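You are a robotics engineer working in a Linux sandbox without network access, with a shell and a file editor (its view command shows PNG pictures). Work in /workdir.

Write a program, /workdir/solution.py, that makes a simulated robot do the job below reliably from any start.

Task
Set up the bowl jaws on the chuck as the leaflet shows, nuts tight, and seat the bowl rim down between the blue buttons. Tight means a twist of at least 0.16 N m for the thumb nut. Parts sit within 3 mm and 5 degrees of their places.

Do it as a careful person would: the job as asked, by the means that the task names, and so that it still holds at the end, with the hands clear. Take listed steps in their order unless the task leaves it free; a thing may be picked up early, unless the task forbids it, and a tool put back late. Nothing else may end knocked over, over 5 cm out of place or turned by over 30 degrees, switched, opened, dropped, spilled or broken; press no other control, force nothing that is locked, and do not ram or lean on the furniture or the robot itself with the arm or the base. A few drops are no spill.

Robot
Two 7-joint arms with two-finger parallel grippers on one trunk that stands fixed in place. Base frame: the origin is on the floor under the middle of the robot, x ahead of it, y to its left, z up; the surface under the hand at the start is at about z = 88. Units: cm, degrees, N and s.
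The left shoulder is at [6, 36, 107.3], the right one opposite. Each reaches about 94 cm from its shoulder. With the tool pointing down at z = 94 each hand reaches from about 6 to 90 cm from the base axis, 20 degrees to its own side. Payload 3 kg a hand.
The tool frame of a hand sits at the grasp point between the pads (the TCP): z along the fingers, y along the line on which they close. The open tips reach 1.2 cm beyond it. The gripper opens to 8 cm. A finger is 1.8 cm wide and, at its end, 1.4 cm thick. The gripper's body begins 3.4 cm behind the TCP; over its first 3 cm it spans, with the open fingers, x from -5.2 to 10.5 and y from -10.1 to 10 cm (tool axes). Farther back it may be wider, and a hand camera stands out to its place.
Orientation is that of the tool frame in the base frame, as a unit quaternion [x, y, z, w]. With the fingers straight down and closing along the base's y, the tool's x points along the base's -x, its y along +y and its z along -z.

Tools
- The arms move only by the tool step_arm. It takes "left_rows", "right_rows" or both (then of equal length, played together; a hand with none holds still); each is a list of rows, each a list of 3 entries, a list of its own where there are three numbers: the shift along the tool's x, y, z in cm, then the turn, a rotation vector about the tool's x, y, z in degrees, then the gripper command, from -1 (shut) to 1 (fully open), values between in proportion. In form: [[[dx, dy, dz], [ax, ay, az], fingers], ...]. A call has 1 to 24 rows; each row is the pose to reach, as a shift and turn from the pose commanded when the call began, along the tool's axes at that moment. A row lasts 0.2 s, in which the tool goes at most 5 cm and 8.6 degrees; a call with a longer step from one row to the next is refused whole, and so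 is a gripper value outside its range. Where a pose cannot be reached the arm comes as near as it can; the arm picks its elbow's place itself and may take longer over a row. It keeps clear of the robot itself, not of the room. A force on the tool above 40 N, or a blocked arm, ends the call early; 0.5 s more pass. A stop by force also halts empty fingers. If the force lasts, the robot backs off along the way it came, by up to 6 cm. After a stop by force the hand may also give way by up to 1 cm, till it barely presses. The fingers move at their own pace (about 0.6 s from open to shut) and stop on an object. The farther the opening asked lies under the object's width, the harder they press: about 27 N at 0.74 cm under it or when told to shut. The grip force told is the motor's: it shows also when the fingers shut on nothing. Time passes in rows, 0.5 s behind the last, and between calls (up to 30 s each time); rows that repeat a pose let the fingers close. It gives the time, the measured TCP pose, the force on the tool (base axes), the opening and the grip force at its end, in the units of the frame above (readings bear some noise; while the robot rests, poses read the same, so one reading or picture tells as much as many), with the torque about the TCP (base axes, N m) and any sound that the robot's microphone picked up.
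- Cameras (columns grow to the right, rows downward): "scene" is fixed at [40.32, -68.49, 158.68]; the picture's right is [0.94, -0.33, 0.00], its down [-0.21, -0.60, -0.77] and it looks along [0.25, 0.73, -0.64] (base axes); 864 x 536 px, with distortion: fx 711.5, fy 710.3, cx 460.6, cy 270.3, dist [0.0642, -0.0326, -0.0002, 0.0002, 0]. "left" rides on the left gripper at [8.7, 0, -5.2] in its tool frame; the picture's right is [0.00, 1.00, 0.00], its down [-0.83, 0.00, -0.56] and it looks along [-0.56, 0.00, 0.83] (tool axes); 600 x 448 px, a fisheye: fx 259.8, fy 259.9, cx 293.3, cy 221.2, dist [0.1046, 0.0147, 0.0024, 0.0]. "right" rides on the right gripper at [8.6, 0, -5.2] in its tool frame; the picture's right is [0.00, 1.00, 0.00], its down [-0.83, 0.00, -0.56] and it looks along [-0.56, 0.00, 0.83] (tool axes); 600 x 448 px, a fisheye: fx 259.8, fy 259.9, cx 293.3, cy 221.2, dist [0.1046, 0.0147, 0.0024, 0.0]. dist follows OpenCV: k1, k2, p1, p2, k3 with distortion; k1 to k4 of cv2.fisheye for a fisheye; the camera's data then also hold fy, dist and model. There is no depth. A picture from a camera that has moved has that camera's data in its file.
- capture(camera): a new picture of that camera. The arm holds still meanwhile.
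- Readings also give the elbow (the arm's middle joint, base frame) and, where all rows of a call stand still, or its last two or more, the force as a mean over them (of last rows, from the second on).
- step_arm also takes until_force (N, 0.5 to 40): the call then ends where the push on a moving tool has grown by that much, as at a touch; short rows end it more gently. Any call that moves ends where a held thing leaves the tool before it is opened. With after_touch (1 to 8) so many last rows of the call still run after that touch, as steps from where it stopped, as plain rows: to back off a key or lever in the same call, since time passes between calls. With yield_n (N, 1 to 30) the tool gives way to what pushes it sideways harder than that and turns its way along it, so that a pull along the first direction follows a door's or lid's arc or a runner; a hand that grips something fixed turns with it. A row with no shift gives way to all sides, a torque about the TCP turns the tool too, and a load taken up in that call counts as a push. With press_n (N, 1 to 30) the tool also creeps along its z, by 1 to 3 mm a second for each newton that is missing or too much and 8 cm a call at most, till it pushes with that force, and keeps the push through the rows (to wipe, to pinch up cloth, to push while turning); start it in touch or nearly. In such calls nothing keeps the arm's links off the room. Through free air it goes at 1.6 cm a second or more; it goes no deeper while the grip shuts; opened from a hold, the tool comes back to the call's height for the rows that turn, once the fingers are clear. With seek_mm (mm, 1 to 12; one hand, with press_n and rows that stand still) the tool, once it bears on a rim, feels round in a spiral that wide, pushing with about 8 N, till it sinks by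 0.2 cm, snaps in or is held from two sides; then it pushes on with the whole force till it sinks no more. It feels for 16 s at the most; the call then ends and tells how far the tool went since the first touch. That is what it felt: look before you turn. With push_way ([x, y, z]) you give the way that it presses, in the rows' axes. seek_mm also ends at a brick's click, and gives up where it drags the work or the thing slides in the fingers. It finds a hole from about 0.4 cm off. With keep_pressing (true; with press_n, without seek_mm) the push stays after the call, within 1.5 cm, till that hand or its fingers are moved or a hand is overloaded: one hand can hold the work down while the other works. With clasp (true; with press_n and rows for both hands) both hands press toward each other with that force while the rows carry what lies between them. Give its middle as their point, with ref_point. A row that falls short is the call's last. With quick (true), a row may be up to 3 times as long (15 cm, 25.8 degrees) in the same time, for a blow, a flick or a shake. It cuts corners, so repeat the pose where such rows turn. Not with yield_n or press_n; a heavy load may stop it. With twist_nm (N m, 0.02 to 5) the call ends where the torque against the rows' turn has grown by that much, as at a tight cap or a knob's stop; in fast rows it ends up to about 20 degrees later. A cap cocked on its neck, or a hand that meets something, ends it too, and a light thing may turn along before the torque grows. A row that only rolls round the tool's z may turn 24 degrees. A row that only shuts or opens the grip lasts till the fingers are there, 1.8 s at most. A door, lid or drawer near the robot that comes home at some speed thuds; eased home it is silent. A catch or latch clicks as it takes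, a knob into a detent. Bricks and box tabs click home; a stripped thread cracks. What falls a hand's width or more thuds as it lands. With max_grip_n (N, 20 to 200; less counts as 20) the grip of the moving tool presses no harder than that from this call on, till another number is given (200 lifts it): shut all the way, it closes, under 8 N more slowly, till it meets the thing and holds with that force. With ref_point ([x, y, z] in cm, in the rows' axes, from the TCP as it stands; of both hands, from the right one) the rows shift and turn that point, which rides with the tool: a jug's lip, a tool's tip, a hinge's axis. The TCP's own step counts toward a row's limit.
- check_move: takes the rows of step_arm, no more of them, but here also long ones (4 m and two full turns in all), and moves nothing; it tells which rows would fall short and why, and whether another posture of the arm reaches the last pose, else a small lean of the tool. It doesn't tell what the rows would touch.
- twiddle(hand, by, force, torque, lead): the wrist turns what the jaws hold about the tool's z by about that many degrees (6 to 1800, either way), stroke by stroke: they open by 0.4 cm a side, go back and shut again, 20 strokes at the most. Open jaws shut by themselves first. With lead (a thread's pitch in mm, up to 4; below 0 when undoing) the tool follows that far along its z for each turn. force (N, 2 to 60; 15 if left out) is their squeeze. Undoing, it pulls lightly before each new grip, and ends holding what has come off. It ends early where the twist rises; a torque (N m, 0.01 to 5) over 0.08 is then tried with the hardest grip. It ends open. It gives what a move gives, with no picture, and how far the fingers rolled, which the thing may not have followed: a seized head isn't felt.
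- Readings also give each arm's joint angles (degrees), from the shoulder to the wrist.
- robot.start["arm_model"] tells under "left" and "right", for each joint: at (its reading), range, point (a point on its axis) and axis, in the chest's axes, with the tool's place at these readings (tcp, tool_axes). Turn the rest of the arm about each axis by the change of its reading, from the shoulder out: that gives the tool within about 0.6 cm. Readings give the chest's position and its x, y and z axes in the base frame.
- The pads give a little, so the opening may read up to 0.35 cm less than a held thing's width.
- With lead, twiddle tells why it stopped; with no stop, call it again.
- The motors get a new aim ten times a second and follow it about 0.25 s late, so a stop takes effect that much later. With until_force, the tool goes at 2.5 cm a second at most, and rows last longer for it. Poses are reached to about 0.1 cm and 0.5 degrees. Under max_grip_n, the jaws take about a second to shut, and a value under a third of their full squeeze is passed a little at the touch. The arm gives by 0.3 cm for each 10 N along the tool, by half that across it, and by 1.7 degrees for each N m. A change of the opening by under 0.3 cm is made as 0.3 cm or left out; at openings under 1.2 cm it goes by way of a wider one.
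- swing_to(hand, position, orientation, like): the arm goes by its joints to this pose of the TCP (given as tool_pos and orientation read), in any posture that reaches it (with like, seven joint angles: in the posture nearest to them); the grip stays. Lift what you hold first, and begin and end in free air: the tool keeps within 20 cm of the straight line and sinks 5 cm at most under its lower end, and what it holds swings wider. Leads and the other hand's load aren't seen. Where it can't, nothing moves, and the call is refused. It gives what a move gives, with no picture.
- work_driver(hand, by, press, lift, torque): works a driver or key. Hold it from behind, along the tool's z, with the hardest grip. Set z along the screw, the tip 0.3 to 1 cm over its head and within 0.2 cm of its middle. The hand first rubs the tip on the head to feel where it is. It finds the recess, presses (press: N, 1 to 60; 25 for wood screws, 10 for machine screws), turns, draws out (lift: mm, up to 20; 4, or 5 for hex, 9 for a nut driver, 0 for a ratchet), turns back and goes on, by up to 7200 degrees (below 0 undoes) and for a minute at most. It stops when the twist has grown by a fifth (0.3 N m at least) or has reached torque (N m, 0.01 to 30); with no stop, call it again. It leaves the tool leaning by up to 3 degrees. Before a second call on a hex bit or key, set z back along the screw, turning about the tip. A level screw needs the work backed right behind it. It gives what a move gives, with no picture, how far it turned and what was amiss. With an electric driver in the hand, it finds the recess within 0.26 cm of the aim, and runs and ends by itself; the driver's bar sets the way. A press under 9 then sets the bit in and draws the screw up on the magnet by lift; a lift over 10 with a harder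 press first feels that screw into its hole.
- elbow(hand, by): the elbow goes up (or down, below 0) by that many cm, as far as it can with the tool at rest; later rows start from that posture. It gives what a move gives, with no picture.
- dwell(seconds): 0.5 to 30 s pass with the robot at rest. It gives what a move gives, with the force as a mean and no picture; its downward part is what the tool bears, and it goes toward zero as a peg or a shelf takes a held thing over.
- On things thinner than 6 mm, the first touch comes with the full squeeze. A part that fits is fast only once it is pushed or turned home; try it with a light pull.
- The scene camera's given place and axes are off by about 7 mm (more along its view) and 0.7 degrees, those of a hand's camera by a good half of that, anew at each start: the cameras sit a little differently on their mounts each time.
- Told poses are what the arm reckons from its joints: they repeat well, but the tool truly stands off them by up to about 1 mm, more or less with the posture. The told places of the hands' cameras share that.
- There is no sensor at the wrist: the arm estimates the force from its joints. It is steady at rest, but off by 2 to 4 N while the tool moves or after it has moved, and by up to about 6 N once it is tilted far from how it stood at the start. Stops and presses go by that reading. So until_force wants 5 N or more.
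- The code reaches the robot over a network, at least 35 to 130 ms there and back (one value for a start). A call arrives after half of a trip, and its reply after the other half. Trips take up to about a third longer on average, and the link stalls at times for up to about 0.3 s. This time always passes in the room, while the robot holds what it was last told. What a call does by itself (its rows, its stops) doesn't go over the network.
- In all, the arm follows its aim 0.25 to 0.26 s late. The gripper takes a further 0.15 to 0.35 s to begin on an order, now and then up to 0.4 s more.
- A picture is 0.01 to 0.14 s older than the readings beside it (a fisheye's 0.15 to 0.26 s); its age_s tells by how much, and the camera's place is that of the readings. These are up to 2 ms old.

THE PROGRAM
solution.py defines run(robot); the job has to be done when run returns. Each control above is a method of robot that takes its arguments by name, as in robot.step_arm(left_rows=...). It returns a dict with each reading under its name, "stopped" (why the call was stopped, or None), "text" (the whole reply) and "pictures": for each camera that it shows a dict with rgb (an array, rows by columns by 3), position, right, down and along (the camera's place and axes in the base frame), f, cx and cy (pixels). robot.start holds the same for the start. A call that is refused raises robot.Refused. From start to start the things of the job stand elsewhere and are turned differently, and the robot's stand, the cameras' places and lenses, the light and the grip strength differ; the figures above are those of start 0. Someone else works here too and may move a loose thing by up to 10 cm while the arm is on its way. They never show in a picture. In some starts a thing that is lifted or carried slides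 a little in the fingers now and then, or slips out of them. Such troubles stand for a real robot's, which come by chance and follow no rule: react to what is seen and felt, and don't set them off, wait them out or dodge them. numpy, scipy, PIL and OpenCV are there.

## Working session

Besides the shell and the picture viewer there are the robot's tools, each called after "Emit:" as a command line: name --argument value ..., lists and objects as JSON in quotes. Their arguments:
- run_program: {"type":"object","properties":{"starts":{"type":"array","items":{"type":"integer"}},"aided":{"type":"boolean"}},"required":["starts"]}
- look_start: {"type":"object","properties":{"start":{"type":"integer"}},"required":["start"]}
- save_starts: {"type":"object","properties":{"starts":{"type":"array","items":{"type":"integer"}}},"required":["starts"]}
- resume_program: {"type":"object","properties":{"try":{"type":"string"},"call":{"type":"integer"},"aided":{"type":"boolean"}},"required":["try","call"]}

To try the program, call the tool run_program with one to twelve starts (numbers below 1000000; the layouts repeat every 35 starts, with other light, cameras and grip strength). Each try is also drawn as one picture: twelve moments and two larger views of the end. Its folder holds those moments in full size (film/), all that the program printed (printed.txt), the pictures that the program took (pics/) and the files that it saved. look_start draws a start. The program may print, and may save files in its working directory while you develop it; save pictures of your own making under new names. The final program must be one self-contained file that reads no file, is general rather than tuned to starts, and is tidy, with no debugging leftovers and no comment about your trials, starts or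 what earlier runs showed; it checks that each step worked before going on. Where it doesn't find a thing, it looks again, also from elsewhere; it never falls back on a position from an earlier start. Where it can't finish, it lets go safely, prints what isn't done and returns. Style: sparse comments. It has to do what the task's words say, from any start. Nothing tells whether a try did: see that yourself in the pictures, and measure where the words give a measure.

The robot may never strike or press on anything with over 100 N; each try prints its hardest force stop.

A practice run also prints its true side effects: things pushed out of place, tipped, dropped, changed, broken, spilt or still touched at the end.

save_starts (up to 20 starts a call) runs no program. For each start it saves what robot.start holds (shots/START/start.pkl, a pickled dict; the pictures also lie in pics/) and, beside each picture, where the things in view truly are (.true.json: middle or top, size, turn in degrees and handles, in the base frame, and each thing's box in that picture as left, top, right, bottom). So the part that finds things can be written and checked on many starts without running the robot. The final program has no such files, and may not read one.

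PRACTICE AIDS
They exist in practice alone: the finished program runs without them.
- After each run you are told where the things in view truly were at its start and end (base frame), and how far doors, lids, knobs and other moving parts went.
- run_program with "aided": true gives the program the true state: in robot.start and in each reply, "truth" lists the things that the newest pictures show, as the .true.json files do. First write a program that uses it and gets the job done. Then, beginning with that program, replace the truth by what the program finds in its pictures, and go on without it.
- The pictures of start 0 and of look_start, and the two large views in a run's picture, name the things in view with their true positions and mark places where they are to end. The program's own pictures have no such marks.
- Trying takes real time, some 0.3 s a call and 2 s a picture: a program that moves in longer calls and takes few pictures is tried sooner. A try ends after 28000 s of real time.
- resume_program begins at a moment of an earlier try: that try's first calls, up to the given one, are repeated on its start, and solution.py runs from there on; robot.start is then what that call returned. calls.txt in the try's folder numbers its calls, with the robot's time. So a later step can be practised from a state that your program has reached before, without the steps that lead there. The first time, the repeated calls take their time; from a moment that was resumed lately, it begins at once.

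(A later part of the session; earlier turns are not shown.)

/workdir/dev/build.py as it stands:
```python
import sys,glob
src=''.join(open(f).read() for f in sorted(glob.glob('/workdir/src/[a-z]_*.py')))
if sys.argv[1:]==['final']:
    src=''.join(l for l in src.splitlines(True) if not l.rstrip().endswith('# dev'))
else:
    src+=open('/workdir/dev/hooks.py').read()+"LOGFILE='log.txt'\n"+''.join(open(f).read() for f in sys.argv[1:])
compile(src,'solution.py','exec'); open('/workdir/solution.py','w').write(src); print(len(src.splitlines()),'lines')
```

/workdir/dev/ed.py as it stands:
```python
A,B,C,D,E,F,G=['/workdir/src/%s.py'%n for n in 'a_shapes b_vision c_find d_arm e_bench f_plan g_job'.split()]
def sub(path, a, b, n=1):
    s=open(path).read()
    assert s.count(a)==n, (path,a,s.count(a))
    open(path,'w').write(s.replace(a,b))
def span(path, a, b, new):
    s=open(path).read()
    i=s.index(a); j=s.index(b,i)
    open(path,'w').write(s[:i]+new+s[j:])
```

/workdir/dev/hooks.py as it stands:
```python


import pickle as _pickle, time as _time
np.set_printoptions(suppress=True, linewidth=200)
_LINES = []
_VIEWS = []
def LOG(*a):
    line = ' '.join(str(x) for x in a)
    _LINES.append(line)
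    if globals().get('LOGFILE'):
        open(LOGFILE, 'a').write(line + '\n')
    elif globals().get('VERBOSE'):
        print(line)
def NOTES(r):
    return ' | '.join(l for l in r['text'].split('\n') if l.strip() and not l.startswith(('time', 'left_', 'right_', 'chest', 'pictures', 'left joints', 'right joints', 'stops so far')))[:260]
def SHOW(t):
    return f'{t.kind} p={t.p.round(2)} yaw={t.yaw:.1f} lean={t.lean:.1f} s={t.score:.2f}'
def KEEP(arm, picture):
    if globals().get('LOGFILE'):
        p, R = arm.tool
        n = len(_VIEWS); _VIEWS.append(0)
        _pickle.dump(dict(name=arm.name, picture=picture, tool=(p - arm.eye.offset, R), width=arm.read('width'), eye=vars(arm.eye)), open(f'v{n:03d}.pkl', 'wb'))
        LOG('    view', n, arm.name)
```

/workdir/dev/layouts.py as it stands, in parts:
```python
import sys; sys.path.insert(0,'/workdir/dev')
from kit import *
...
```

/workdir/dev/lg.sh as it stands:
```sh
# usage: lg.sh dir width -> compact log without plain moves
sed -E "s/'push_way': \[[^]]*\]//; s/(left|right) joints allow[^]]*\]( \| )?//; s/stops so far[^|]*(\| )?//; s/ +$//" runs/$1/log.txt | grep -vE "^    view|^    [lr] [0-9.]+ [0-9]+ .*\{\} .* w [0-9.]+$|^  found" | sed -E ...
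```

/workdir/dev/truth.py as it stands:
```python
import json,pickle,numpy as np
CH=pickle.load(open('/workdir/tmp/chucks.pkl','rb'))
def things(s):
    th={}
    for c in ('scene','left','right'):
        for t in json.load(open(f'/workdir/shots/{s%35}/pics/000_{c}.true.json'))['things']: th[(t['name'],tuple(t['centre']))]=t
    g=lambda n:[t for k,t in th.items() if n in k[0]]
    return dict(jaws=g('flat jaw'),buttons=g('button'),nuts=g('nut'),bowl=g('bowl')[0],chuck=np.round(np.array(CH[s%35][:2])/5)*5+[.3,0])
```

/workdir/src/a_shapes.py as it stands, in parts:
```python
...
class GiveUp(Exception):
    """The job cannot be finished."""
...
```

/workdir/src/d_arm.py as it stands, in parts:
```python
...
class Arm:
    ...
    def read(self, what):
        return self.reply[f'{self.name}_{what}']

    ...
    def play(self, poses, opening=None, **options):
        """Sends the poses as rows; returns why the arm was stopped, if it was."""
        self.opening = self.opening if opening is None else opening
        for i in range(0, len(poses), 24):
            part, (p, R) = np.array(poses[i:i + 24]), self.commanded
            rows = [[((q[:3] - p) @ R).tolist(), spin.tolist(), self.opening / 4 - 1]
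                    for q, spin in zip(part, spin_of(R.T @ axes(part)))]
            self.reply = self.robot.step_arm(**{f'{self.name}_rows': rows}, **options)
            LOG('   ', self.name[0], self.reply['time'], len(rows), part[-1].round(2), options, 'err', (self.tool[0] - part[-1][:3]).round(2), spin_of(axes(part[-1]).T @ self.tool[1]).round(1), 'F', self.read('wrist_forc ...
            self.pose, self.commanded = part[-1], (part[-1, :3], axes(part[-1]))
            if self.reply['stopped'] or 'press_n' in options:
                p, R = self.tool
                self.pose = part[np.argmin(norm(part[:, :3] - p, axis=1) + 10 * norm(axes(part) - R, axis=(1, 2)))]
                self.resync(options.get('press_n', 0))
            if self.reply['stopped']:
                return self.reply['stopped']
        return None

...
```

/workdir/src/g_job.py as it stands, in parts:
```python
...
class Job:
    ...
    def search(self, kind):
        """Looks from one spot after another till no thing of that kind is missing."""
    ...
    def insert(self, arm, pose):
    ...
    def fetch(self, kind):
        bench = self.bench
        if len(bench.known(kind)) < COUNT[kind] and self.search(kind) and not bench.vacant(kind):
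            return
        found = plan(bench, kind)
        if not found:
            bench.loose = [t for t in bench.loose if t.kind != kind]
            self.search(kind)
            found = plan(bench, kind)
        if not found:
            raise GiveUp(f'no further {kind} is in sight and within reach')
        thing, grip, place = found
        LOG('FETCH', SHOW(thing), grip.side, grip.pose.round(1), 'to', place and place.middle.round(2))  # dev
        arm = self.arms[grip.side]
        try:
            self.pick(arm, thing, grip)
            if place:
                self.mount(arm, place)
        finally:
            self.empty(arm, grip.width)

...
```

```bash
cd /workdir && python - <<'EOF'
import sys; sys.path.insert(0,'/workdir/dev')
from ed import *
sub(D,"'w', self.read('width'), NOTES","'J', np.round(self.read('joint angles')).astype(int), 'w', self.read('width'), NOTES")
sub(G,"""        if not found:
            raise GiveUp(""","""        if not found:
            DUMP(bench)  # dev
            raise GiveUp(""")
open('dev/hooks.py','a').write('''def DUMP(bench):
    if globals().get('LOGFILE'):
        _pickle.dump({k: ([vars(t) for t in v] if k in ('loose', 'fitted') else vars(v) if isinstance(v, Thing) else v) for k, v in vars(bench).items()}, open('bench.pkl', 'wb'))
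''')
EOF
python dev/build.py; cat dev/why.py; cat dev/layouts.py | head -70; grep -E "found jaw|leaflet|chuck" runs/020_start11/log.txt | cut -c1-120
```

```text
1351 lines
import sys; sys.path.insert(0,'/workdir/dev')
from kit import *
from layouts import *
from collections import Counter
def why(B,t,side,pose,op):
    fine,w=reachable(side,pose,.375)
    if not fine[0]: return 'reach'
    out=[]
    if w[0,2]<TABLE+8: out.append('wristlow')
    R=axes(pose)
    for o in B.things():
        if o is t: continue
        if norm(o.cloud-w[0],axis=1).min()<8: out.append('wrist:'+o.kind)
        P=(o.cloud-pose[:3])@R; P[:,1]=abs(P[:,1])
        for i,(a,b) in enumerate(hand_boxes(op)):
            m=[.08,.15,.25][min(i,2)]
            if ((P>np.array(a)-m)&(P<np.array(b)+m)).all(1).any(): out.append(f'{i}:{o.kind}')
    for i,(a,b) in enumerate(hand_boxes(op)):
        m=[.08,.15,.25][min(i,2)]
        if pose[2]+lowest(R,np.array([a])-m,np.array([b])+m)<TABLE: out.append(f'{i}:table')
    return ','.join(sorted(set(out)))
def report(B,kind,n=14):
  for t in B.loose:
    if t.kind!=kind: continue
    print(show(t),'chuck',B.chuck.p[:2],'leaf',B.leaflet.p[:2].round(),'others',[(o.kind[:2],o.p[:2].round().tolist()) for o in B.loose if o is not t and norm(o.p-t.p)<16]); P=Planner(B,.25,t); L=[]
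    for side,pose,width in P.options(t):
        r=why(B,t,side,pose,opening_for(width)) or ('OK' if P.grip(t,side,pose,width) else 'noway')
        L.append((r.count(',')+(r not in('OK','noway')),f"{'LR'[side<0]}{pose[3]:.0f}/{pose[4]:.0f}={r}"))
    print('  ',len(L),' '.join(x for _,x in sorted(L,key=lambda x:x[0])[:n]))
if __name__=='__main__':
  for a in sys.argv[1:]:
    B,kind=pickle.load(open(f'/workdir/tmp/fail{a}.pkl','rb')); print(a); report(B,kind)
import sys; sys.path.insert(0,'/workdir/dev')
from kit import *
from truth import things
def layout(s):
    f=f'/workdir/tmp/lay{s}.pkl'; T=things(s)
    if not os.path.exists(f):
        S=start(s); V=[]
        for h in ('left','right'):
            e=Eye(); v=View(S['pictures'][h],e,(np.array(S[h+'_tool_pos']),Rotation.from_quat(S[h+'_orientation']).as_matrix()),8.); e.wood=wood_colour(v); V.append(v)
        c=find_chuck(V); l=find_leaflet(V,c); B=Bench(c,l); B.discover('nut',V[1:])
        pickle.dump((l.p-c.p,l.yaw,l.score,[n.p for n in B.loose]),open(f,'wb'))
    d,yaw,sc,nuts=pickle.load(open(f,'rb'))
    c=Thing('chuck',(T['chuck'][0]+.27,T['chuck'][1],TABLE)); B=Bench(c,Thing('leaflet',c.p+d,turn(UP*yaw)))
    for t in T['jaws']: B.loose.append(Thing('jaw',np.r_[t['centre'][:2],TABLE]-polar(6.3,t['yaw']),turn(UP*t['yaw'])))
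    for t in T['buttons']:
        if t['tilt']<10: B.loose.append(Thing('button',(*t['centre'][:2],RACK)))
        else:
            a=t['yaw']+90
            B.loose.append(with_middle('button',np.r_[t['centre'][:2],TABLE+.88]+polar(.35,a),turn(UP*a)@turn([0,90,0])))
    N=[np.r_[t['centre'][:2],TABLE] for t in T['nuts']]; N+=[p for p in nuts if min(norm(p-q) for q in N)>2.5]
    N=[p+[.5,-.25,0] if p[0]>89 else p for p in N]
    B.loose+=[Thing('nut',p) for p in N[:4]]+[Thing('bowl',(*T['bowl']['centre'][:2],TABLE))]
    B.take_stock(); return B
if __name__=='__main__':
    for s in map(int,sys.argv[1:]):
        B=layout(s); t0=time.time(); out=[]; last={1:np.array([38.,46,120,0,0,0]),-1:np.array([38.,-46,120,0,0,0])}; home=dict(last)
        for kind in COUNT:
            out.append('|')
            while B.vacant(kind) and any(t.kind==kind for t in B.loose):
                p=plan(B,kind)
                if not p: pickle.dump((B,kind),open(f'/workdir/tmp/fail{s}{kind}.pkl','wb')); out.append('FAIL'+str([t.p.round() for t in B.loose if t.kind==kind])); B.fitted+=B.vacant(kind); B.loose=[t for t in B.loose if t.kind!=kind]; break
                t,g,place=p; load=taken(t,g.pose[:3],axes(g.pose)); op=g.opening; note=''
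                if not Room(B,-g.side,.25).crossing(last[-g.side],home[-g.side],4): note+='!H'
                last[-g.side]=home[-g.side]
                if not Room(B,g.side,.25).crossing(last[g.side],g.way[2],op): note+='!A'
                B.loose.remove(t)
                for m in CLEARANCES:
                    P=Planner(B,m); seat=P.seat(g.side,load,place) if place else P.lay_down(g.side,load,g.width,B.vacant(kind))
                    if seat: break
                if not Room(B,g.side,.25).crossing(g.way[2],seat.way[2],op,load): note+='!C'
                last[g.side]=seat.way[2]
                if not seat.place: out.append('TOPPLE'+str(t.p.round())); B.fitted.append(B.vacant(kind)[0]); continue
                (B.fitted if place else B.loose).append(seat.place)
                out.append('LR'[g.side<0]+f'{g.pose[4]:.0f}'+(f'/{seat.pose[4]:.0f}' if abs(seat.pose[4]-g.pose[4])>1 else '')+('e' if 4<g.width<4.5 else '')+('o' if g.opening>7 else '')+('' if place else '>')+('m'*CLEARANCES.index(m))+note)
        print(s,' '.join(out),f'{time.time()-t0:.0f}s',flush=True)
   chuck p=[75.59 -5.07 88.  ] yaw=0.0 lean=0.0 s=0.50
   chuck p=[75.56 -5.   88.  ] yaw=0.1 lean=0.0 s=0.50
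leaflet p=[ 92.38 -20.32  88.  ] yaw=0.4 lean=0.0 s=0.44
  found jaw p=[89.89 16.6  88.  ] yaw=-96.6 lean=0.0 s=0.46
  found jaw p=[69.59 18.11 88.  ] yaw=-103.0 lean=0.0 s=0.46
  found jaw p=[85.54 37.15 88.  ] yaw=-84.9 lean=0.0 s=0.43
  found jaw p=[70.77 32.25 88.  ] yaw=-84.9 lean=0.0 s=0.39
  found jaw p=[89.91 16.51 88.  ] yaw=-96.9 lean=0.0 s=0.42
```

Emit:
run_program --starts '[0,11]'

```text
start 0: the program ran to its end; ended at 1425 s after 586 calls; force stops 1, the hardest at 40 N; side effects: none; picture: runs/021_start0/film.png
truly, at the start (base frame, cm): flat jaw middle [63.1, 45.2, 89.0], turned -90.0 degrees; flat jaw middle [63.0, 29.7, 89.0], turned -79.0 degrees; flat jaw middle [81.3, 43.7, 89.0], turned 93.0 degrees; flat jaw middle [82.1, 31.4, 89.0], turned -90.0 degrees; jaw button middle [56.0, -3.9, 90.0], turned 178.0 degrees; jaw button middle [55.9, -8.7, 90.0], turned 178.0 degrees; jaw button middle [55.7, -13.5, 90.0], turned 178.0 degrees; jaw button middle [55.6, -18.3, 90.0], turned 178.0 degrees; jaw button middle [60.8, -4.1, 90.0], turned 178.0 degrees; jaw button middle [60.7, -8.9, 90.0], turned 178.0 degrees; jaw button middle [60.5, -13.7, 90.0], turned 178.0 degrees; jaw button middle [60.4, -18.5, 90.0], turned 178.0 degrees; upturned cherry bowl middle [75.4, -10.3, 91.6], turned -176.0 degrees; thumb nut middle [62.1, -25.6, 88.6], turned -104.0 degrees; thumb nut middle [73.3, -30.3, 88.6], turned 177.0 degrees; thumb nut middle [78.6, -25.6, 88.6], turned 158.0 degrees
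truly, at the end (base frame, cm): flat jaw middle [70.6, 16.3, 97.9], turned 90.0 degrees; flat jaw middle [76.9, 10.0, 97.9], turned -1.0 degrees; flat jaw middle [70.6, 3.7, 97.9], turned -90.0 degrees; flat jaw middle [64.3, 10.0, 97.9], turned -180.0 degrees; jaw button middle [55.9, -4.0, 90.0], turned 178.0 degrees; jaw button middle [62.6, 13.3, 98.2], turned -160.0 degrees; jaw button middle [67.3, 18.0, 98.2], turned -154.0 degrees; jaw button middle [73.9, 17.9, 98.2], turned -126.0 degrees; jaw button middle [60.7, -4.2, 90.0], turned 178.0 degrees; jaw button middle [62.4, 4.2, 99.0], turned 177.0 degrees; jaw button middle [78.6, 6.6, 98.2], turned 161.0 degrees; jaw button middle [78.6, 13.2, 98.2], turned -139.0 degrees; upturned cherry bowl middle [75.4, -10.3, 91.6], turned -176.0 degrees; thumb nut middle [70.6, 5.7, 99.5], turned 62.0 degrees; thumb nut middle [66.3, 10.0, 99.5], turned 6.0 degrees; thumb nut middle [74.9, 10.0, 99.5], turned 177.0 degrees
Trying again: a nut does not run down its stud.
Trying again: a nut is not where it was.
Trying again: a button did not stay in its place.
Trying again: stopped in row 3 (right hand): the force on the tool passed its limit at 40 N (the readings are 
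Stopped: row 1 steps farther than a row can; nothing moved. Not fitted: 4 x button, 1 x bowl

start 11: the program ran to its end; ended at 2632 s after 1085 calls; force stops 0; side effects: none; picture: runs/021_start11/film.png
truly, at the start (base frame, cm): flat jaw middle [65.7, 30.3, 89.0], turned -88.0 degrees; flat jaw middle [68.2, 12.0, 89.0], turned -103.0 degrees; flat jaw middle [86.1, 31.0, 89.0], turned -85.0 degrees; flat jaw middle [89.2, 10.4, 89.0], turned -96.0 degrees; jaw button middle [60.8, -21.2, 90.0], turned -170.0 degrees; jaw button middle [61.7, -26.0, 90.0], turned -170.0 degrees; jaw button middle [62.5, -30.7, 90.0], turned -170.0 degrees; jaw button middle [63.3, -35.4, 90.0], turned -170.0 degrees; jaw button middle [65.6, -20.4, 90.0], turned -170.0 degrees; jaw button middle [66.4, -25.2, 90.0], turned -170.0 degrees; jaw button middle [67.2, -29.9, 90.0], turned -170.0 degrees; jaw button middle [68.0, -34.6, 90.0], turned -170.0 degrees; upturned cherry bowl middle [81.2, -26.1, 91.6], turned 173.0 degrees; thumb nut middle [65.7, -45.0, 88.6], turned 173.0 degrees; thumb nut middle [76.7, -42.4, 88.6], turned 58.0 degrees; thumb nut middle [81.5, -37.8, 88.6], turned 117.0 degrees
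truly, at the end (base frame, cm): flat jaw middle [81.9, -5.1, 97.9], turned -1.0 degrees; flat jaw middle [75.7, -11.3, 97.9], turned -89.0 degrees; flat jaw middle [69.3, -5.0, 97.9], turned -179.0 degrees; flat jaw middle [75.6, 1.3, 97.9], turned 90.0 degrees; jaw button middle [67.7, -8.4, 98.2], turned -171.0 degrees; jaw button middle [67.6, -1.8, 98.2], turned 71.0 degrees; jaw button middle [72.3, 2.9, 98.2], turned -125.0 degrees; jaw button middle [72.4, -13.0, 98.2], turned -172.0 degrees; jaw button middle [78.9, -12.9, 98.2], turned 178.0 degrees; jaw button middle [83.5, -8.4, 98.2], turned -44.0 degrees; jaw button middle [83.6, -1.8, 98.2], turned -16.0 degrees; upturned cherry bowl middle [75.6, -5.1, 101.3], turned 161.0 degrees; button board middle [64.5, -28.0, 88.7], turned -80.0 degrees
Trying again: a bowl slipped out of the fingers.
Trying again: a bowl is not where it was.
Trying again: a bowl slipped out of the fingers.
Trying again: a button is not where it was.
Trying again: a button is not where it was.
Trying again: a button slipped out of the fingers.
Trying again: a button is not where it was.
Trying again: stopped in row 12 (right hand): the force on the tool changed by as much as was asked; the comma
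Trying again: a button is not where it was.
Trying again: stopped in row 11 (right hand): the force on the tool changed by as much as was asked; the comma
Trying again: a button is not where it was.
Trying again: a button is not where it was.
Trying again: a button is not where it was.
Trying again: stopped in row 11 (right hand): the force on the tool changed by as much as was asked; the comma
Trying again: a button is not where it was.
Trying again: a button did not stay in its place.
Trying again: a button is not where it was.
Trying again: a button did not stay in its place.
Trying again: a button is not where it was.
Stopped: too many tries. Not fitted:
```

```bash
cd /workdir && cat > dev/jj.sh <<'EOF'
# usage: jj.sh dir hand t0 t1 [every]-> poses and joints
awk -v h=$2 -v a=$3 -v b=$4 '$1==h && $2>=a && $2<=b' runs/$1/log.txt | sed -E "s/ \{.*\} err (\[[^]]*\]).* J (\[[^]]*\]).*/ \2/; s/  +/ /g; s/\[ /[/g" | awk -v n=${5:-1} 'NR%n==0'
EOF
grep -E "^    r " runs/021_start0/log.txt | grep -E "38\. +-46\." | sed -E "s/ \{.*\} err (\[[^]]*\]).* J (\[[^]]*\]).*/ \2/; s/  +/ /g"; grep -c "out of reach" runs/021_start*/log.txt;  grep -m1 -B6 "out of reach" runs/021_start0/log.txt | grep -E "^    r" | sed -E "s/ \{.*\} err (\[[^]]*\]).* J (\[[^]]*\]).*/ \2/; s/  +/ /g"; sh dev/lg.sh 021_start0 130 | awk '/FETCH nut/{n++} n>=1' | grep -E "twiddle|MISHAP|FETCH nut|depth|sits nut" | sed -E "s/\| strokes.*stopped/ST/" | cut -c1-100 | head -36
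```

```text
 r 32.1 20 [ 38. -46. 120. 0. 0. 0.] [ 13 -45 -22 136 -15 86 -1]
 r 854.9 22 [ 38. -46. 120. 0. 0. 0.] [ 21 -47 -26 136 -19 88 3]
 r 1038.4 22 [ 38. -46. 120. 0. 0. 0.] [ 64 -73 -42 132 -43 109 32]
runs/021_start0/log.txt:10
runs/021_start11/log.txt:0
 r 1373.0 12 [60.6 -8.81 91.05 50. 0. 0. ] [ 142 -60 -103 110 -64 69 14]
 r 1374.1 1 [60.6 -8.81 91.05 50. 0. 0. ] [ 142 -60 -103 110 -64 69 14]
 r 1376.1 7 [60.6 -8.81 94.25 50. 0. 0. ] [ 141 -58 -100 109 -61 72 12]
 r 1379.0 12 [ 60.7 -8.69 104.65 50. 0. 0. ] [140 -53 -91 103 -54 82 9]
 r 1381.0 8 [ 62.7 6.71 104.72 52. -0.2 0. ] [164 -64 -92 82 -64 92 14]
FETCH nut p=[ 62.13 -25.5 88. ] yaw=0.0 lean=0.0 s=0.73 -1 [ 62.1 -25.5 89.4 30. 0. 0. ] to [70.62 5
 depth -0.1
 twiddle 347.2 [ 70.72 5.78 100.45] fingers rolled: 45.0 | strokes: 2
 twiddle 373.4 [ 70.62 5.69 100.5 ] fingers rolled: 45.0 | strokes: 2
 twiddle 399.6 [ 70.64 5.73 100.46] fingers rolled: 45.0 | strokes: 2
 twiddle 425.4 [ 70.69 5.78 100.39] fingers rolled: 45.0 | strokes: 2
 twiddle 451.6 [ 70.63 5.75 100.49] fingers rolled: 45.0 | strokes: 2
 twiddle 469.9 [ 70.66 5.79 100.42] fingers rolled: 45.0 | strokes: 1
 twiddle 488.6 [ 70.59 5.74 100.45] fingers rolled: 45.0 | strokes: 1
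 twiddle 515.9 [ 70.62 5.75 100.41] fingers rolled: 45.0 | strokes: 2
MISHAP a nut does not run down its stud
 twiddle 614.6 [ 70.72 5.82 100.47] fingers rolled: 45.0 | strokes: 2
 twiddle 632.7 [ 70.62 5.76 100.38] fingers rolled: 45.0 | strokes: 1
 twiddle 658.9 [ 70.65 5.76 100.44] fingers rolled: 33.0 ST: the twist at the wrist rose to the torq
 sits nut p=[70.66 5.79 98.88] yaw=0.0 lean=0.0 s=0.81 [ 0.04 0.02 -0.02]
FETCH nut p=[ 73.38 -30.16 88. ] yaw=0.0 lean=0.0 s=0.90 -1 [ 73.4 -30.2 89.4 20. 0. 0. ] to [66.33 
 depth -0.06
 twiddle 802.7 [ 66.37 10.09 100.44] fingers rolled: 2.0 ST: the twist at the wrist rose to the torq
 sits nut p=[66.35 10.12 98.86] yaw=0.0 lean=0.0 s=0.82 [ 0.03 0.04 -0.04]
FETCH nut p=[ 78.65 -25.51 88. ] yaw=0.0 lean=0.0 s=0.88 -1 [ 78.7 -25.5 89.4 60. 0. 0. ] to None
FETCH nut p=[56.84 24.14 88. ] yaw=-85.5 lean=0.0 s=0.00 1 [ 56.8 24.1 89.4 -30. 0. 0. ] to [74.93 1
 depth -0.03
 twiddle 982.4 [ 74.95 10.05 100.44] fingers rolled: 2.0 ST: the twist at the wrist rose to the torq
 sits nut p=[74.94 10.02 98.89] yaw=0.0 lean=0.0 s=0.85 [ 0.01 -0.04 -0.01]
FETCH nut p=[ 90.28 -22.59 88. ] yaw=0.0 lean=0.0 s=0.80 -1 [ 90.3 -22.6 89.7 30. -22. 0. ] to None
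FETCH nut p=[56.6 20.04 88. ] yaw=-27.1 lean=0.0 s=0.00 1 [ 56.6 20. 89.5 -40. -8. 0. ] to None
MISHAP a nut is not where it was
FETCH nut p=[56.79 28.63 88. ] yaw=0.0 lean=0.0 s=0.87 1 [ 56.8 28.6 89.4 -30. 0. 0. ] to [70.64 14.
 depth 0.02
 twiddle 1175.2 [ 70.63 14.36 100.33] fingers rolled: 10.0 ST: the twist at the wrist rose to the to
 sits nut p=[70.66 14.37 98.93] yaw=0.0 lean=0.0 s=0.75 [0.02 0.01 0.03]
 sits nut p=[70.66 5.74 98.95] yaw=0.0 lean=0.0 s=0.81 [ 0.04 -0.03 0.05]
 sits nut p=[66.36 10.05 98.91] yaw=0.0 lean=0.0 s=0.74 [ 0.03 -0.03 0.01]
 sits nut p=[74.96 10.03 98.95] yaw=0.0 lean=0.0 s=0.84 [ 0.03 -0.02 0.05]
 sits nut p=[70.67 14.36 98.92] yaw=0.0 lean=0.0 s=0.77 [ 0.03 -0.01 0.02]
 depth -0.1
```

```bash
cd /workdir && cat > dev/nutlog.py <<'EOF'
import sys,re
import numpy as np
for d in sys.argv[1:]:
    L=open(f'/workdir/runs/{d}/log.txt').read().split('\n')
    on=False; out=''
    for i,l in enumerate(L):
        if l.startswith('FETCH'):
            on=l.startswith('FETCH nut') and 'None' not in l
            if out: print(out); out=''
            if on: out=d[-6:]+' '
        if not on: continue
        g=lambda k: re.search(k+r' \[([^]]*)\]',l).group(1).replace(',',' ').split()
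        if l.startswith('  in hand'): out+='hand'+re.sub(r' +',' ',l[9:])+' '
        elif 'press_n' in l: out+='P['+','.join(g('err'))+'|'+','.join(g('F'))+'] '
        elif l.startswith('  depth'): out+=l.strip()+'\n    '
        elif re.match(r'    [lr] [\d.]+ 15 ',l) and re.search(r' w (1\.[89]|2\.[012])',l) and 'depth' in out: out+='('+','.join(str(round(float(x))) for x in g('F'))+' '+re.search(r' w ([\d.]+)',l).group(1)+')'
        elif 'twiddle' in l: out+='T'+re.search(r'rolled: (\d+)',l).group(1)+('!' if 'stopped' in l else '')
        elif 'MISHAP' in l: out+=' MISHAP '
    if out: print(out)
EOF
python dev/nutlog.py 020_start0 021_start0 021_start11 | cut -c1-420
```

```text
start0 hand [-0.16 -0.03 0.05] tilt -1.6 0.86 0.86 P[-0.04,-0.01,-1.23|-5.0,1.9,7.6] P[0.18,0.09,-0.1|0.8,4.6,7.6] depth -0.08
    (3,4,1 2.0)(3,7,-1 2.12)(4,7,-1 2.0)(4,6,-1 2.0)(2,3,-1 2.15)(0,4,0 2.0)(4,8,0 2.0)T19!
start0 hand [-0.15 -0.04 0.12] tilt -1.2 0.89 0.9 P[-0.04,-0.02,-1.32|-4.9,-0.8,7.7] P[0.2,0.12,-0.06|3.6,6.7,7.0] depth -0.13
    (4,3,0 2.0)(4,8,-1 2.0)(4,6,-2 2.12)(4,5,-4 2.0)(3,6,0 2.1)(1,5,1 2.1)(3,7,1 2.05)T2!
start0 hand [-0.08 0.03 -0.02] tilt -0.4 0.89 0.9 P[-0.02,0.04,-1.13|-3.6,2.0,8.4] P[0.01,-0.2,-0.13|-1.2,-2.3,9.0] depth -0.01
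    (-1,0,-1 2.05)(-2,-2,0 2.1)(-4,0,0 2.1)(-1,-3,-1 2.0)(-2,-1,0 2.12)(-2,-2,0 2.0)(-1,-1,-1 2.0)T10!
start0 hand [-0.1 0.03 -0.04] tilt 0.1 0.9 0.9 P[-0.02,0.07,-1.15|-6.7,4.2,7.0] P[0.05,-0.23,-0.08|-2.7,-1.8,7.0] depth 0.02
    (-2,3,0 2.15)(-2,2,0 2.0)(-1,2,0 2.15)(0,1,0 2.0)(-1,2,0 2.15)(-1,2,0 2.0)(-3,3,-1 2.15)T45(-1,3,0 2.1)T45(0,2,0 2.1)T45(1,2,-1 2.1)T1!
start0 hand [-0.14 -0.04 0.05] tilt -1.0 0.87 0.87 P[-0.05,-0.05,-1.28|-8.0,-0.9,7.6] P[0.23,0.15,-0.07|-0.3,4.9,7.9] depth -0.1
    (2,6,0 2.0)(1,2,0 2.15)(1,3,1 2.0)(2,2,0 2.15)(2,4,-3 2.0)(2,3,-2 2.12)(2,6,1 2.12)T45(1,5,0 2.15)T45(1,3,0 2.15)T45(3,5,-2 2.15)T45(1,6,-2 2.15)T45(-1,2,0 2.15)T45(0,6,-1 2.15)T45(-1,3,-1 2.15)T45 MISHAP (1,3,-2 2.1)(1,3,1 2.1)(3,3,0 2.15)(-2,2,-1 2.12)(0,2,-1 2.12)(0,2,-1 2.15)(1,4,-1 2.15)T45(3,5,-1 2.12)T45(-5,-1,-1 2.12)T33!
start0 hand [-0.16 -0. 0.06] tilt -0.7 0.87 0.88 P[-0.04,-0.08,-1.26|-3.4,-2.3,7.6] P[0.16,0.19,-0.05|1.4,5.5,7.7] depth -0.06
    (-3,1,0 2.05)(-1,3,0 2.1)(-2,3,2 2.1)(-3,3,1 2.0)(0,2,-1 2.15)(-2,1,0 2.0)(-2,6,-2 2.05)T2!
start0 hand [-0.08 -0. -0.01] tilt -0.7 0.89 0.89 P[0.04,-0.02,-1.16|-3.0,2.1,8.6] P[-0.01,-0.15,-0.12|-2.1,0.3,8.2] depth -0.03
    (-1,2,-1 2.0)(-1,1,0 2.12)(5,1,-1 2.0)(3,1,0 2.15)(4,-1,-1 2.0)(1,2,-1 2.15)(-1,1,-1 2.08)T2!
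start0 hand [-0.14 0.01 -0.05] tilt -0.2 0.91 0.91 P[0.06,0.04,-1.1|-3.9,2.5,7.5] P[-0.01,-0.17,-0.13|-0.4,0.7,7.0] depth 0.02
    (4,0,0 2.0)(-1,2,-1 2.15)(3,1,-1 2.0)(-1,2,0 2.15)(3,1,-1 2.0)(0,1,0 2.12)(-1,1,0 2.05)T10!
tart11 hand [-0. 0.05 0.24] tilt -3.2 0.9 0.9 P[0.01,0.01,-1.23|1.0,-1.5,7.4] P[-0.04,0.1,-0.14|-0.3,0.4,5.9] depth -0.12
    (6,2,2 2.03)(4,5,1 2.15)(7,3,1 2.03)(2,1,1 2.03)(2,3,2 2.03)(2,0,0 2.03)(3,1,2 2.03)T45(2,1,3 2.06)T2!
tart11 hand [-0.08 0.05 0.02] tilt 1.1 0.85 0.84 P[-0.,0.01,-0.78|-0.1,-2.0,3.0] P[0.,0.07,-0.49|-0.4,1.4,6.5] depth -0.02
    (-1,0,3 2.15)(3,2,2 2.0)(0,1,1 2.15)(-1,-2,2 2.0)(3,2,1 2.15)(0,0,1 2.0)(4,-2,1 2.03)T10!
tart11 hand [-0.03 0.02 0.26] tilt -3.3 0.88 0.9 P[-0.04,0.,-1.21|0.4,0.5,4.7] P[0.03,0.09,-0.08|3.1,0.1,8.5] depth -0.04
    (-4,0,3 2.0)(-3,0,3 2.15)(0,0,0 2.0)(-1,1,2 2.15)(0,-1,1 2.0)(-3,0,2 2.15)(0,-1,2 2.03)T2!
tart11 hand [-0.07 0.05 -0.02] tilt 0.3 0.85 0.85 P[-0.01,-0.01,-1.14|-1.4,-1.6,7.6] P[-0.02,0.09,-0.07|-2.0,1.7,6.6] depth 0.04
    (0,-1,2 2.0)(-1,0,4 2.15)(1,-2,3 2.0)(0,-1,1 2.15)(0,0,2 2.0)(-1,0,2 2.15)(-1,0,2 2.03)T2!
```

```bash
cd /workdir && sh dev/lg.sh 021_start11 250 | awk '/FETCH bowl/{n++} n>=1' | sed -E "s/J \[[^]]*\] //; s/yaw=[^ ]* //" | cut -c1-170 | head -44
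```

```text
FETCH bowl p=[ 81.24 -26.07 88. ] lean=0.0 s=0.67 -1 [ 81.2 -26.1 95.6 30. 0. 0. ] to [ 75.61 -5.07 101.3 ]
 before grip bowl p=[ 81.25 -26.08 88. ] lean=0.0 s=0.64 [ 0.02 -0.01 0. ]
 r 1167.2 12 [ 81.25 -26.08 95.55 30. 0. 0. ] {'until_force': 12} err [0.01 0.03 0.02] [ 0.2 0.2 -0. ] F [-0.9, 0.2, 3.3] w 6.61
 r 1170.6 7 [ 81.25 -26.08 98.75 30. 0. 0. ] {} err [-0.03 0.04 0.01] [ 0.2 0.2 -0. ] F [0.3, -0.9, 0.0] w 3.92 stopped in row 6 (right hand): the held thing left the too
MISHAP a bowl slipped out of the fingers
FETCH bowl p=[ 81.57 -26.44 88. ] lean=0.0 s=0.70 -1 [ 81.6 -26.4 95.6 -20. 0. 0. ] to [ 75.61 -5.07 101.3 ]
 before grip bowl p=[ 81.29 -26.67 88. ] lean=0.0 s=0.16 [-0.29 -0.22 0. ]
MISHAP a bowl is not where it was
FETCH bowl p=[ 80.1 -31.34 88. ] lean=0.0 s=0.65 -1 [ 80.1 -31.3 95.6 20. 0. 0. ] to [ 75.61 -5.07 101.3 ]
 before grip bowl p=[ 80.13 -31.33 88. ] lean=0.0 s=0.61 [0.03 0.01 0. ]
 r 1191.2 12 [ 80.13 -31.33 95.55 20. 0. 0. ] {'until_force': 12} err [-0.01 0.04 0.02] [ 0. -0.2 -0.1] F [0.5, -2.0, 2.9] w 6.55
 r 1194.8 7 [ 80.13 -31.33 98.75 20. 0. 0. ] {} err [-0.03 0.01 0.03] [ 0.1 -0.3 -0.1] F [0.7, 0.0, 0.4] w 2.0 stopped in row 7 (right hand): the held thing left the tool
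MISHAP a bowl slipped out of the fingers
FETCH bowl p=[ 80.42 -31.23 88. ] lean=0.0 s=0.68 -1 [ 80.4 -31.2 95.6 50. 0. 0. ] to [ 75.61 -5.07 101.3 ]
 before grip bowl p=[ 80.43 -31.2 88. ] lean=0.0 s=0.62 [0.01 0.02 0. ]
 r 1206.5 12 [ 80.43 -31.2 95.55 50. 0. 0. ] {'until_force': 12} err [ 0.01 0.03 -0.01] [ 0.3 -0.1 0.1] F [0.7, -1.4, 2.9] w 6.55
 in hand [-0. -0.01 -0.02] tilt 0.7 0.66 0.62
 r 1219.7 7 [ 75.66 -5.01 107.38 38.96 0.65 0. ] {'until_force': 12} err [0.05 0. 0.01] [-0.1 -0.1 -0. ] F [-0.1, -0.3, 1.8] w 4.9
 r 1222.6 12 [ 75.66 -5.01 107.38 38.96 0.65 0. ] {'press_n': 10, } err [ 0.1 0.02 -2.12] [ 0.2 -0.2 -0. ] F [-0.7, -0.2, 6.0] w 4.9
 depth 0.03
 sits bowl p=[75.68 -5.07 97.69] lean=0.6 s=0.66 [ 0.04 -0.03 -0.01]
 sits bowl p=[75.66 -5.09 97.7 ] lean=0.5 s=0.59 [ 0.02 -0.04 -0. ]
 sits button p=[72.31 2.91 97.64] lean=1.9 s=0.98 [ 0.01 0.05 -0.06]
 sits button p=[67.6 -1.8 97.33] lean=0.6 s=0.99 [-0.06 -0.04 -0.37]
 sits button p=[ 78.94 -12.88 97.55] lean=1.5 s=0.98 [-0.02 0.03 -0.15]
 sits button p=[67.74 -8.47 97.61] lean=3.4 s=0.84 [-0.01 -0.06 -0.09]
 sits button p=[ 72.25 -12.97 97.43] lean=2.2 s=0.99 [-0.1 -0.02 -0.27]
FETCH button p=[67.6 -1.8 97.7] lean=0.0 s=0.92 1 [ 67.2 -1.5 99.5 -30. -28. 0. ] to None
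 before grip button p=[67.57 -1.8 97.7 ] lean=0.0 s=0.88 [-0.03 -0. 0. ]
 l 1254.4 12 [ 67.14 -1.55 99.53 -30. -28. 0. ] {'until_force': 12} err [ 0.04 -0.03 0.05] [-0.1 0.2 0.1] F [0.4, -1.7, 2.2] w 2.9
 in hand [-0.19 -0.08 0.18] tilt -5.1 0.89 0.93
 l 1273.1 9 [ 60.91 4.7 90.6 -164.15 45. 0. ] {'until_force': 12} err [ 0.01 -0.02 0.02] [ 0. -0.3 -0.2] F [-1.8, -1.3, 3.2] w 1.65
 l 1275.0 7 [ 60.91 4.7 89.95 -164.15 45. 0. ] {'until_force': 7} err [-0.01 -0.05 0.03] [ 0. -0.1 -0.2] F [-2.6, -2.4, 3.8] w 1.65
FETCH button p=[61.55 4.32 89.85] lean=180.0 s=0.95 1 [ 61.5 4.3 89.7 -50. -8. 0. ] to None
 before grip button p=[61.28 4.77 89.85] lean=180.0 s=0.49 [-0.27 0.45 0. ]
MISHAP a button is not where it was
FETCH button p=[62.35 4.65 88.88] lean=90.0 s=0.85 1 [ 60.6 3.9 89.7 -156.9 40. 0. ] to None
 before grip button p=[62.43 4.58 88.88] lean=90.0 s=0.77 [ 0.08 -0.07 0. ]
 l 1315.7 10 [ 60.62 4.07 89.72 -164.1 40. 0. ] {'until_force': 12} err [0. 0.02 0.08] [0.2 0. 0.1] F [-1.1, -1.3, 4.4] w 2.87
 in hand [-0.29 0.01 0.12] tilt 4.6 0.92 0.93
 l 1337.2 9 [62.17 13.69 90.59 52.51 44.68 0. ] {'until_force': 12} err [ 0.09 0.03 -0.06] [-0.3 0.2 0.1] F [1.6, 1.3, 3.0] w 1.62
 l 1339.1 7 [62.17 13.69 89.94 52.51 44.68 0. ] {'until_force': 7} err [0.07 0.01 0.01] [-0.3 0.2 0.1] F [2.3, 0.7, 3.0] w 1.62
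FETCH button p=[61.11 12.27 88.88] lean=90.0 s=0.00 -1 [ 61.9 13.3 89.4 232.1 0. 0. ] to [67.65 -1.77 98.62]
 before grip button p=[61.06 12.11 88.88] lean=90.0 s=0.78 [-0.05 -0.16 0. ]
```

View /workdir/runs/021_start11/film.png

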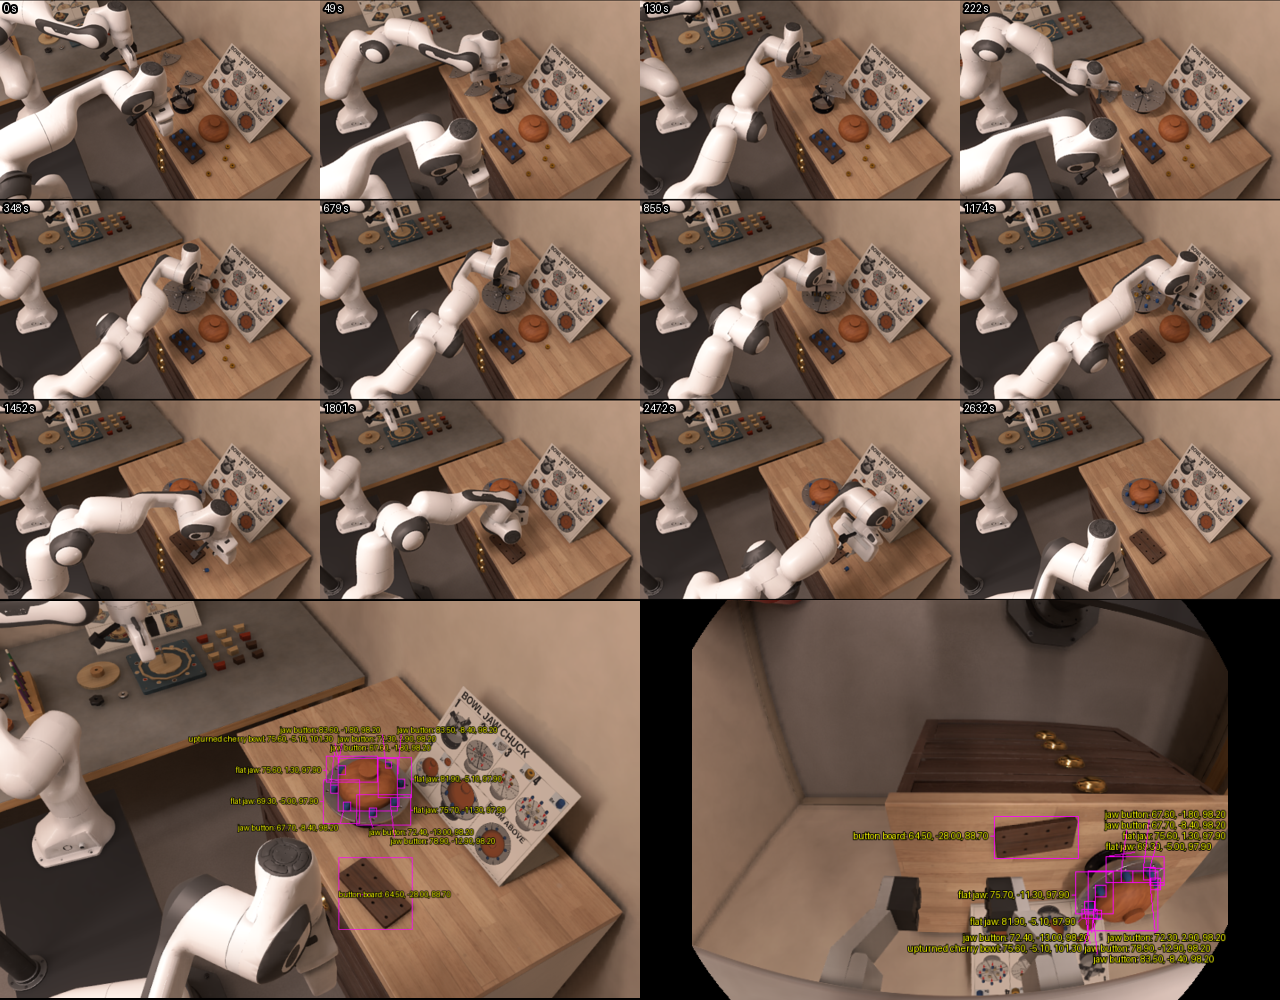

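```bash
cd /workdir && cat > dev/ev.sh <<'EOF'
# usage: ev.sh dir from-pattern [width] -> events only
awk -v p="$2" '$0~p{n++} n>=1' runs/$1/log.txt | grep -E "^FETCH|MISHAP|depth|before grip|in hand|sits|stopped|out of reach" | sed -E "s/\{[^}]*\} //; s/J \[[^]]*\] //; s/yaw=[^ ]* //; s/lean=/L/; s/p=//; s/(left|right) joints allow[^]]*\]( \| )?//; s/stopped in row.*/STOP/; s/  +/ /g; s/\[ /[/g; s/ \]/]/g; s/before grip/bg/; s/ button / b /; s/^MISHAP/!!/" | cut -c1-${3:-120}
EOF
sh dev/ev.sh 021_start11 "FETCH bowl" 125 | tail -n +33 | grep -v "^ sits b .* s=0.9" | head -70
```

```text
 bg b [61.06 12.11 88.88] L90.0 s=0.78 [-0.05 -0.16 0.]
 in hand [-0.04 0.05 0.02] tilt -0.8 0.95 0.95
 depth 0.05
 sits b [67.74 -8.49 97.6] L3.7 s=0.84 [-0. -0.08 -0.1]
 sits b [67.63 -1.78 97.35] L0.6 s=1.00 [-0.01 -0.01 -0.35]
 sits b [67.63 -1.78 97.35] L0.6 s=1.00 [-0.01 -0.01 -0.35]
FETCH b [67.63 -1.78 97.7] L0.0 s=0.93 -1 [67.2 -1.6 99.5 -20. -28. 0.] to None
 bg b [67.64 -1.75 97.7] L0.0 s=0.84 [0.01 0.03 0.]
 in hand [-0.53 -0.04 0.48] tilt -4.2 0.86 0.91
FETCH b [65.99 -43.22 89.85] L180.0 s=0.92 -1 [66. -43.2 89.6 10. 0. 0.] to None
 bg b [65.7 -43.37 89.85] L180.0 s=0.46 [-0.29 -0.15 0.]
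!! a b is not where it was
FETCH b [65.21 -42.98 88.88] L90.0 s=0.83 -1 [66.5 -43.4 89.4 162.1 0. 0.] to [67.65 -1.77 98.62]
 bg b [65.16 -42.93 88.88] L90.0 s=0.84 [-0.05 0.05 0.]
 r 1476.7 15 [66.47 -43.39 108.29 162.09 0. 0.] err [-0.03 -0.03 -1.8] [-0.1 0.1 0.] F [0.4, -0.3, 0.6] w 0.0 heard: thud | S
!! a b slipped out of the fingers
FETCH b [78.89 -47.51 89.85] L180.0 s=0.97 -1 [78.9 -47.5 89.6 60. 0. 0.] to None
 bg b [78.84 -47.4 89.85] L180.0 s=0.65 [-0.05 0.12 0.]
 in hand [-0.26 0. 0.26] tilt -346.9 0.67 0.75
FETCH b [66.42 -42.77 89.85] L180.0 s=0.97 -1 [66.4 -42.8 89.6 10. 0. 0.] to None
 bg b [66.39 -42.8 89.85] L180.0 s=0.83 [-0.03 -0.04 0.]
 in hand [-0.47 -0.02 0.36] tilt 16.0 0.79 0.9
FETCH b [64.77 -43.02 89.85] L180.0 s=0.98 -1 [64.8 -43. 89.6 10. 0. 0.] to None
 bg b [64.72 -43.03 89.85] L180.0 s=0.83 [-0.05 -0.01 0.]
 in hand [-0.62 -0.03 0.43] tilt -344.8 0.75 0.89
FETCH b [64.67 -42.97 89.85] L180.0 s=0.97 -1 [64.7 -43. 89.6 60. 0. 0.] to None
 bg b [64.67 -43.37 89.85] L180.0 s=0.48 [-0.01 -0.4 0.]
!! a b is not where it was
FETCH b [65.61 -42.81 88.88] L90.0 s=0.83 -1 [64.3 -43. 89.4 7.4 0. 0.] to [67.65 -1.77 98.62]
 bg b [65.6 -42.87 88.88] L90.0 s=0.94 [-0.01 -0.06 0.]
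 in hand [-0. 0.06 0.02] tilt -0.2 0.97 0.97
 depth -0.01
 sits b [67.72 -8.47 97.6] L3.3 s=0.83 [-0.03 -0.07 -0.11]
 sits b [67.61 -1.77 97.38] L0.1 s=1.00 [-0.04 0. -0.32]
 sits b [67.61 -1.77 97.38] L0.2 s=1.00 [-0.04 0. -0.32]
FETCH b [72.39 -13.06 97.7] L0.0 s=0.90 -1 [72.1 -13.5 99.5 60. -28. 0.] to None
 bg b [72.33 -13.07 97.7] L0.0 s=0.91 [-0.06 -0.01 0.]
 in hand [-0.53 -0.02 0.38] tilt -4.2 0.85 0.91
FETCH b [65.73 -42.96 89.85] L180.0 s=0.91 -1 [65.7 -43. 89.6 60. 0. 0.] to None
 bg b [65.56 -43.43 89.85] L180.0 s=0.59 [-0.16 -0.47 0.]
 r 1743.4 13 [65.56 -43.43 89.56 60. 0. 0.] err [-0.07 0.01 0.68] [-0.5 -0.3 0.2] F [-0.9, 1.2, 3.8] w 2.84 STOP
!! STOP
FETCH b [65.56 -43.43 89.85] L180.0 s=0.91 -1 [65.6 -43.4 89.7 20. -8. 0.] to None
 bg b [65.36 -43.33 89.85] L180.0 s=0.48 [-0.21 0.1 0.]
!! a b is not where it was
FETCH b [64.98 -42.66 88.88] L90.0 s=0.68 -1 [66.6 -43.4 89.7 -24.9 28. 0.] to [72.37 -12.99 98.62]
 bg b [65. -42.65 88.88] L90.0 s=0.79 [0.02 0.01 0.]
 in hand [-0.08 -0.01 0.07] tilt -1.7 0.61 0.62
 depth 0.05
FETCH b [67.6 -1.76 97.7] L0.0 s=0.95 -1 [67.6 -1.8 99.3 -20. 0. 0.] to None
 bg b [67.64 -1.79 97.7] L0.0 s=0.99 [0.04 -0.02 0.]
 in hand [0. -0.04 0.03] tilt -1.4 0.99 0.99
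FETCH b [66.47 -43.14 89.85] L180.0 s=0.92 -1 [66.5 -43.1 89.6 10. 0. 0.] to None
 bg b [66.19 -43.16 89.85] L180.0 s=0.67 [-0.29 -0.02 0.]
 in hand [-0.62 -0.01 0.4] tilt -343.7 0.65 0.76
FETCH b [64.85 -43.22 89.85] L180.0 s=0.94 -1 [64.9 -43.2 89.6 -60. 0. 0.] to None
 bg b [64.78 -42.8 89.85] L180.0 s=0.58 [-0.08 0.42 0.]
 r 1908.3 12 [64.78 -42.8 89.56 -60. 0. 0.] err [-0.02 -0.04 0.64] [-0.2 -0. -0.1] F [-1.0, -0.9, 3.6] w 2.9 STOP
!! STOP
FETCH b [64.78 -42.8 89.85] L180.0 s=0.94 -1 [64.8 -42.8 89.6 20. 0. 0.] to None
 bg b [64.73 -43.13 89.85] L180.0 s=0.67 [-0.05 -0.32 0.]
 in hand [-0.32 -0.05 0.24] tilt -0.0 0.68 0.71
FETCH b [64.89 -43.08 89.85] L180.0 s=0.94 -1 [64.9 -43.1 89.6 60. 0. 0.] to None
 bg b [64.79 -43.5 89.85] L180.0 s=0.52 [-0.09 -0.42 0.]
!! a b is not where it was
FETCH b [63.98 -43.2 88.88] L90.0 s=0.73 -1 [65.3 -43. 89.4 187.1 0. 0.] to [67.65 -1.77 98.62]
 bg b [63.98 -43.29 88.88] L90.0 s=0.81 [-0.01 -0.1 0.]
 in hand [-0.09 0.02 0.03] tilt -1.7 0.91 0.92
 depth 0.12
 sits b [67.75 -8.49 97.66] L3.4 s=0.83 [-0. -0.08 -0.05]
```

```bash
cd /workdir && python - <<'EOF'
import re,numpy as np
for d in ('021_start0','021_start11'):
  for h in 'lr':
    rows=[]
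    for l in open(f'runs/{d}/log.txt'):
        m=re.match(r'    '+h+r' ([\d.]+) \d+ \[([^]]*)\].* J \[([^]]*)\]',l)
        if m: rows.append((float(m[1]),np.array(m[2].split(),float),np.array(m[3].split(),float)))
    out=[];last=None
    for t,p,j in rows:
        # elbow offset from the vertical plane of the forearm
        j1,j2,j3=np.radians(j[:3])
        sw=np.degrees(np.arcsin(np.sin(j2)*np.sin(j3)))
        if last is None or abs(sw-last)>9: out.append(f'{t:.0f}:{sw:.0f}({j[0]:.0f},{j[1]:.0f},{j[2]:.0f}|{p[0]:.0f},{p[1]:.0f},{p[3]:.0f},{p[4]:.0f})'); last=sw
    print(d,h,' '.join(out[:16]))
EOF
```

```text
021_start0 l 4:6(-5,-41,-9|38,46,0,0) 135:-6(0,44,-9|82,42,93,0) 152:11(7,32,21|72,9,-75,-0) 859:0(18,-2,-5|57,24,-30,0) 886:11(8,39,18|75,10,-21,0) 896:-5(26,38,-8|75,10,-21,0) 908:25(-3,44,37|75,10,-21,0) 913:-6(27,38,-9|75,10,-21,0) 918:24(-3,44,36|75,10,-21,0) 922:-6(28,39,-10|75,10,-21,0) 927:24(-3,44,36|75,10,-21,0) 932:-6(28,39,-10|75,10,-21,0) 937:24(-3,44,36|75,10,-21,0) 942:-7(28,39,-11|75,10,-21,0) 947:23(-3,44,35|75,10,-21,0) 952:-7(28,39,-11|75,10,-21,0)
021_start0 r 6:1(11,15,4|68,-20,0,0) 18:14(21,40,22|67,6,100,0) 23:1(34,38,1|67,6,-40,0) 32:15(13,-45,-22|38,-46,0,0) 217:-2(29,6,-19|62,-26,30,0) 236:7(27,47,10|71,6,33,0) 247:-9(40,48,-12|70,6,33,0) 257:10(25,48,14|71,6,33,0) 269:-22(49,50,-29|71,6,33,0) 274:12(24,48,16|71,6,33,0) 279:-21(48,50,-28|71,6,33,0) 284:11(24,48,15|71,6,33,0) 289:-22(49,50,-29|71,6,33,0) 294:13(24,48,17|71,6,33,0) 299:-21(48,50,-28|71,6,33,0) 304:11(24,48,15|71,6,33,0)
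021_start11 l 4:10(3,-42,-15|38,46,0,0) 36:-2(13,23,-5|73,25,0,0) 49:10(20,39,16|70,-0,-100,0) 54:-3(33,38,-5|70,-0,40,0) 87:17(21,53,21|80,-5,-180,22) 112:1(-7,-35,-1|41,42,-15,2) 172:17(21,50,23|71,-5,-180,0) 197:-1(17,43,-1|85,13,-21,-20) 234:29(40,-55,-36|38,46,0,0) 1249:-12(64,20,-36|67,-2,-30,-28) 1268:-2(60,4,-26|61,5,-164,45) 1271:-11(62,22,-32|61,5,-164,45) 1283:-2(61,4,-27|61,5,-164,45) 1298:-11(55,25,-27|62,4,-50,-8) 1309:-1(63,2,-26|58,5,-157,40) 1313:-11(61,24,-28|61,4,-157,40)
021_start11 r 7:0(1,22,1|73,-35,0,0) 14:10(-16,29,21|73,-35,130,0) 25:0(24,38,0|74,-7,-40,0) 33:12(7,-43,-17|38,-46,0,0) 256:29(4,48,41|73,-2,90,-0) 284:15(8,39,24|74,-7,-40,0) 289:4(-28,12,20|66,-45,10,0) 306:28(-15,40,46|75,-14,20,-4) 310:37(6,61,44|80,-5,23,-5) 320:17(13,54,21|80,-5,23,-5) 329:31(8,59,37|80,-5,23,-5) 343:2(21,54,3|80,-5,23,-5) 348:31(6,58,37|80,-5,23,-5) 352:0(23,54,0|80,-5,23,-5) 358:29(7,58,35|80,-5,23,-5) 363:-2(24,54,-2|80,-5,23,-5)
```

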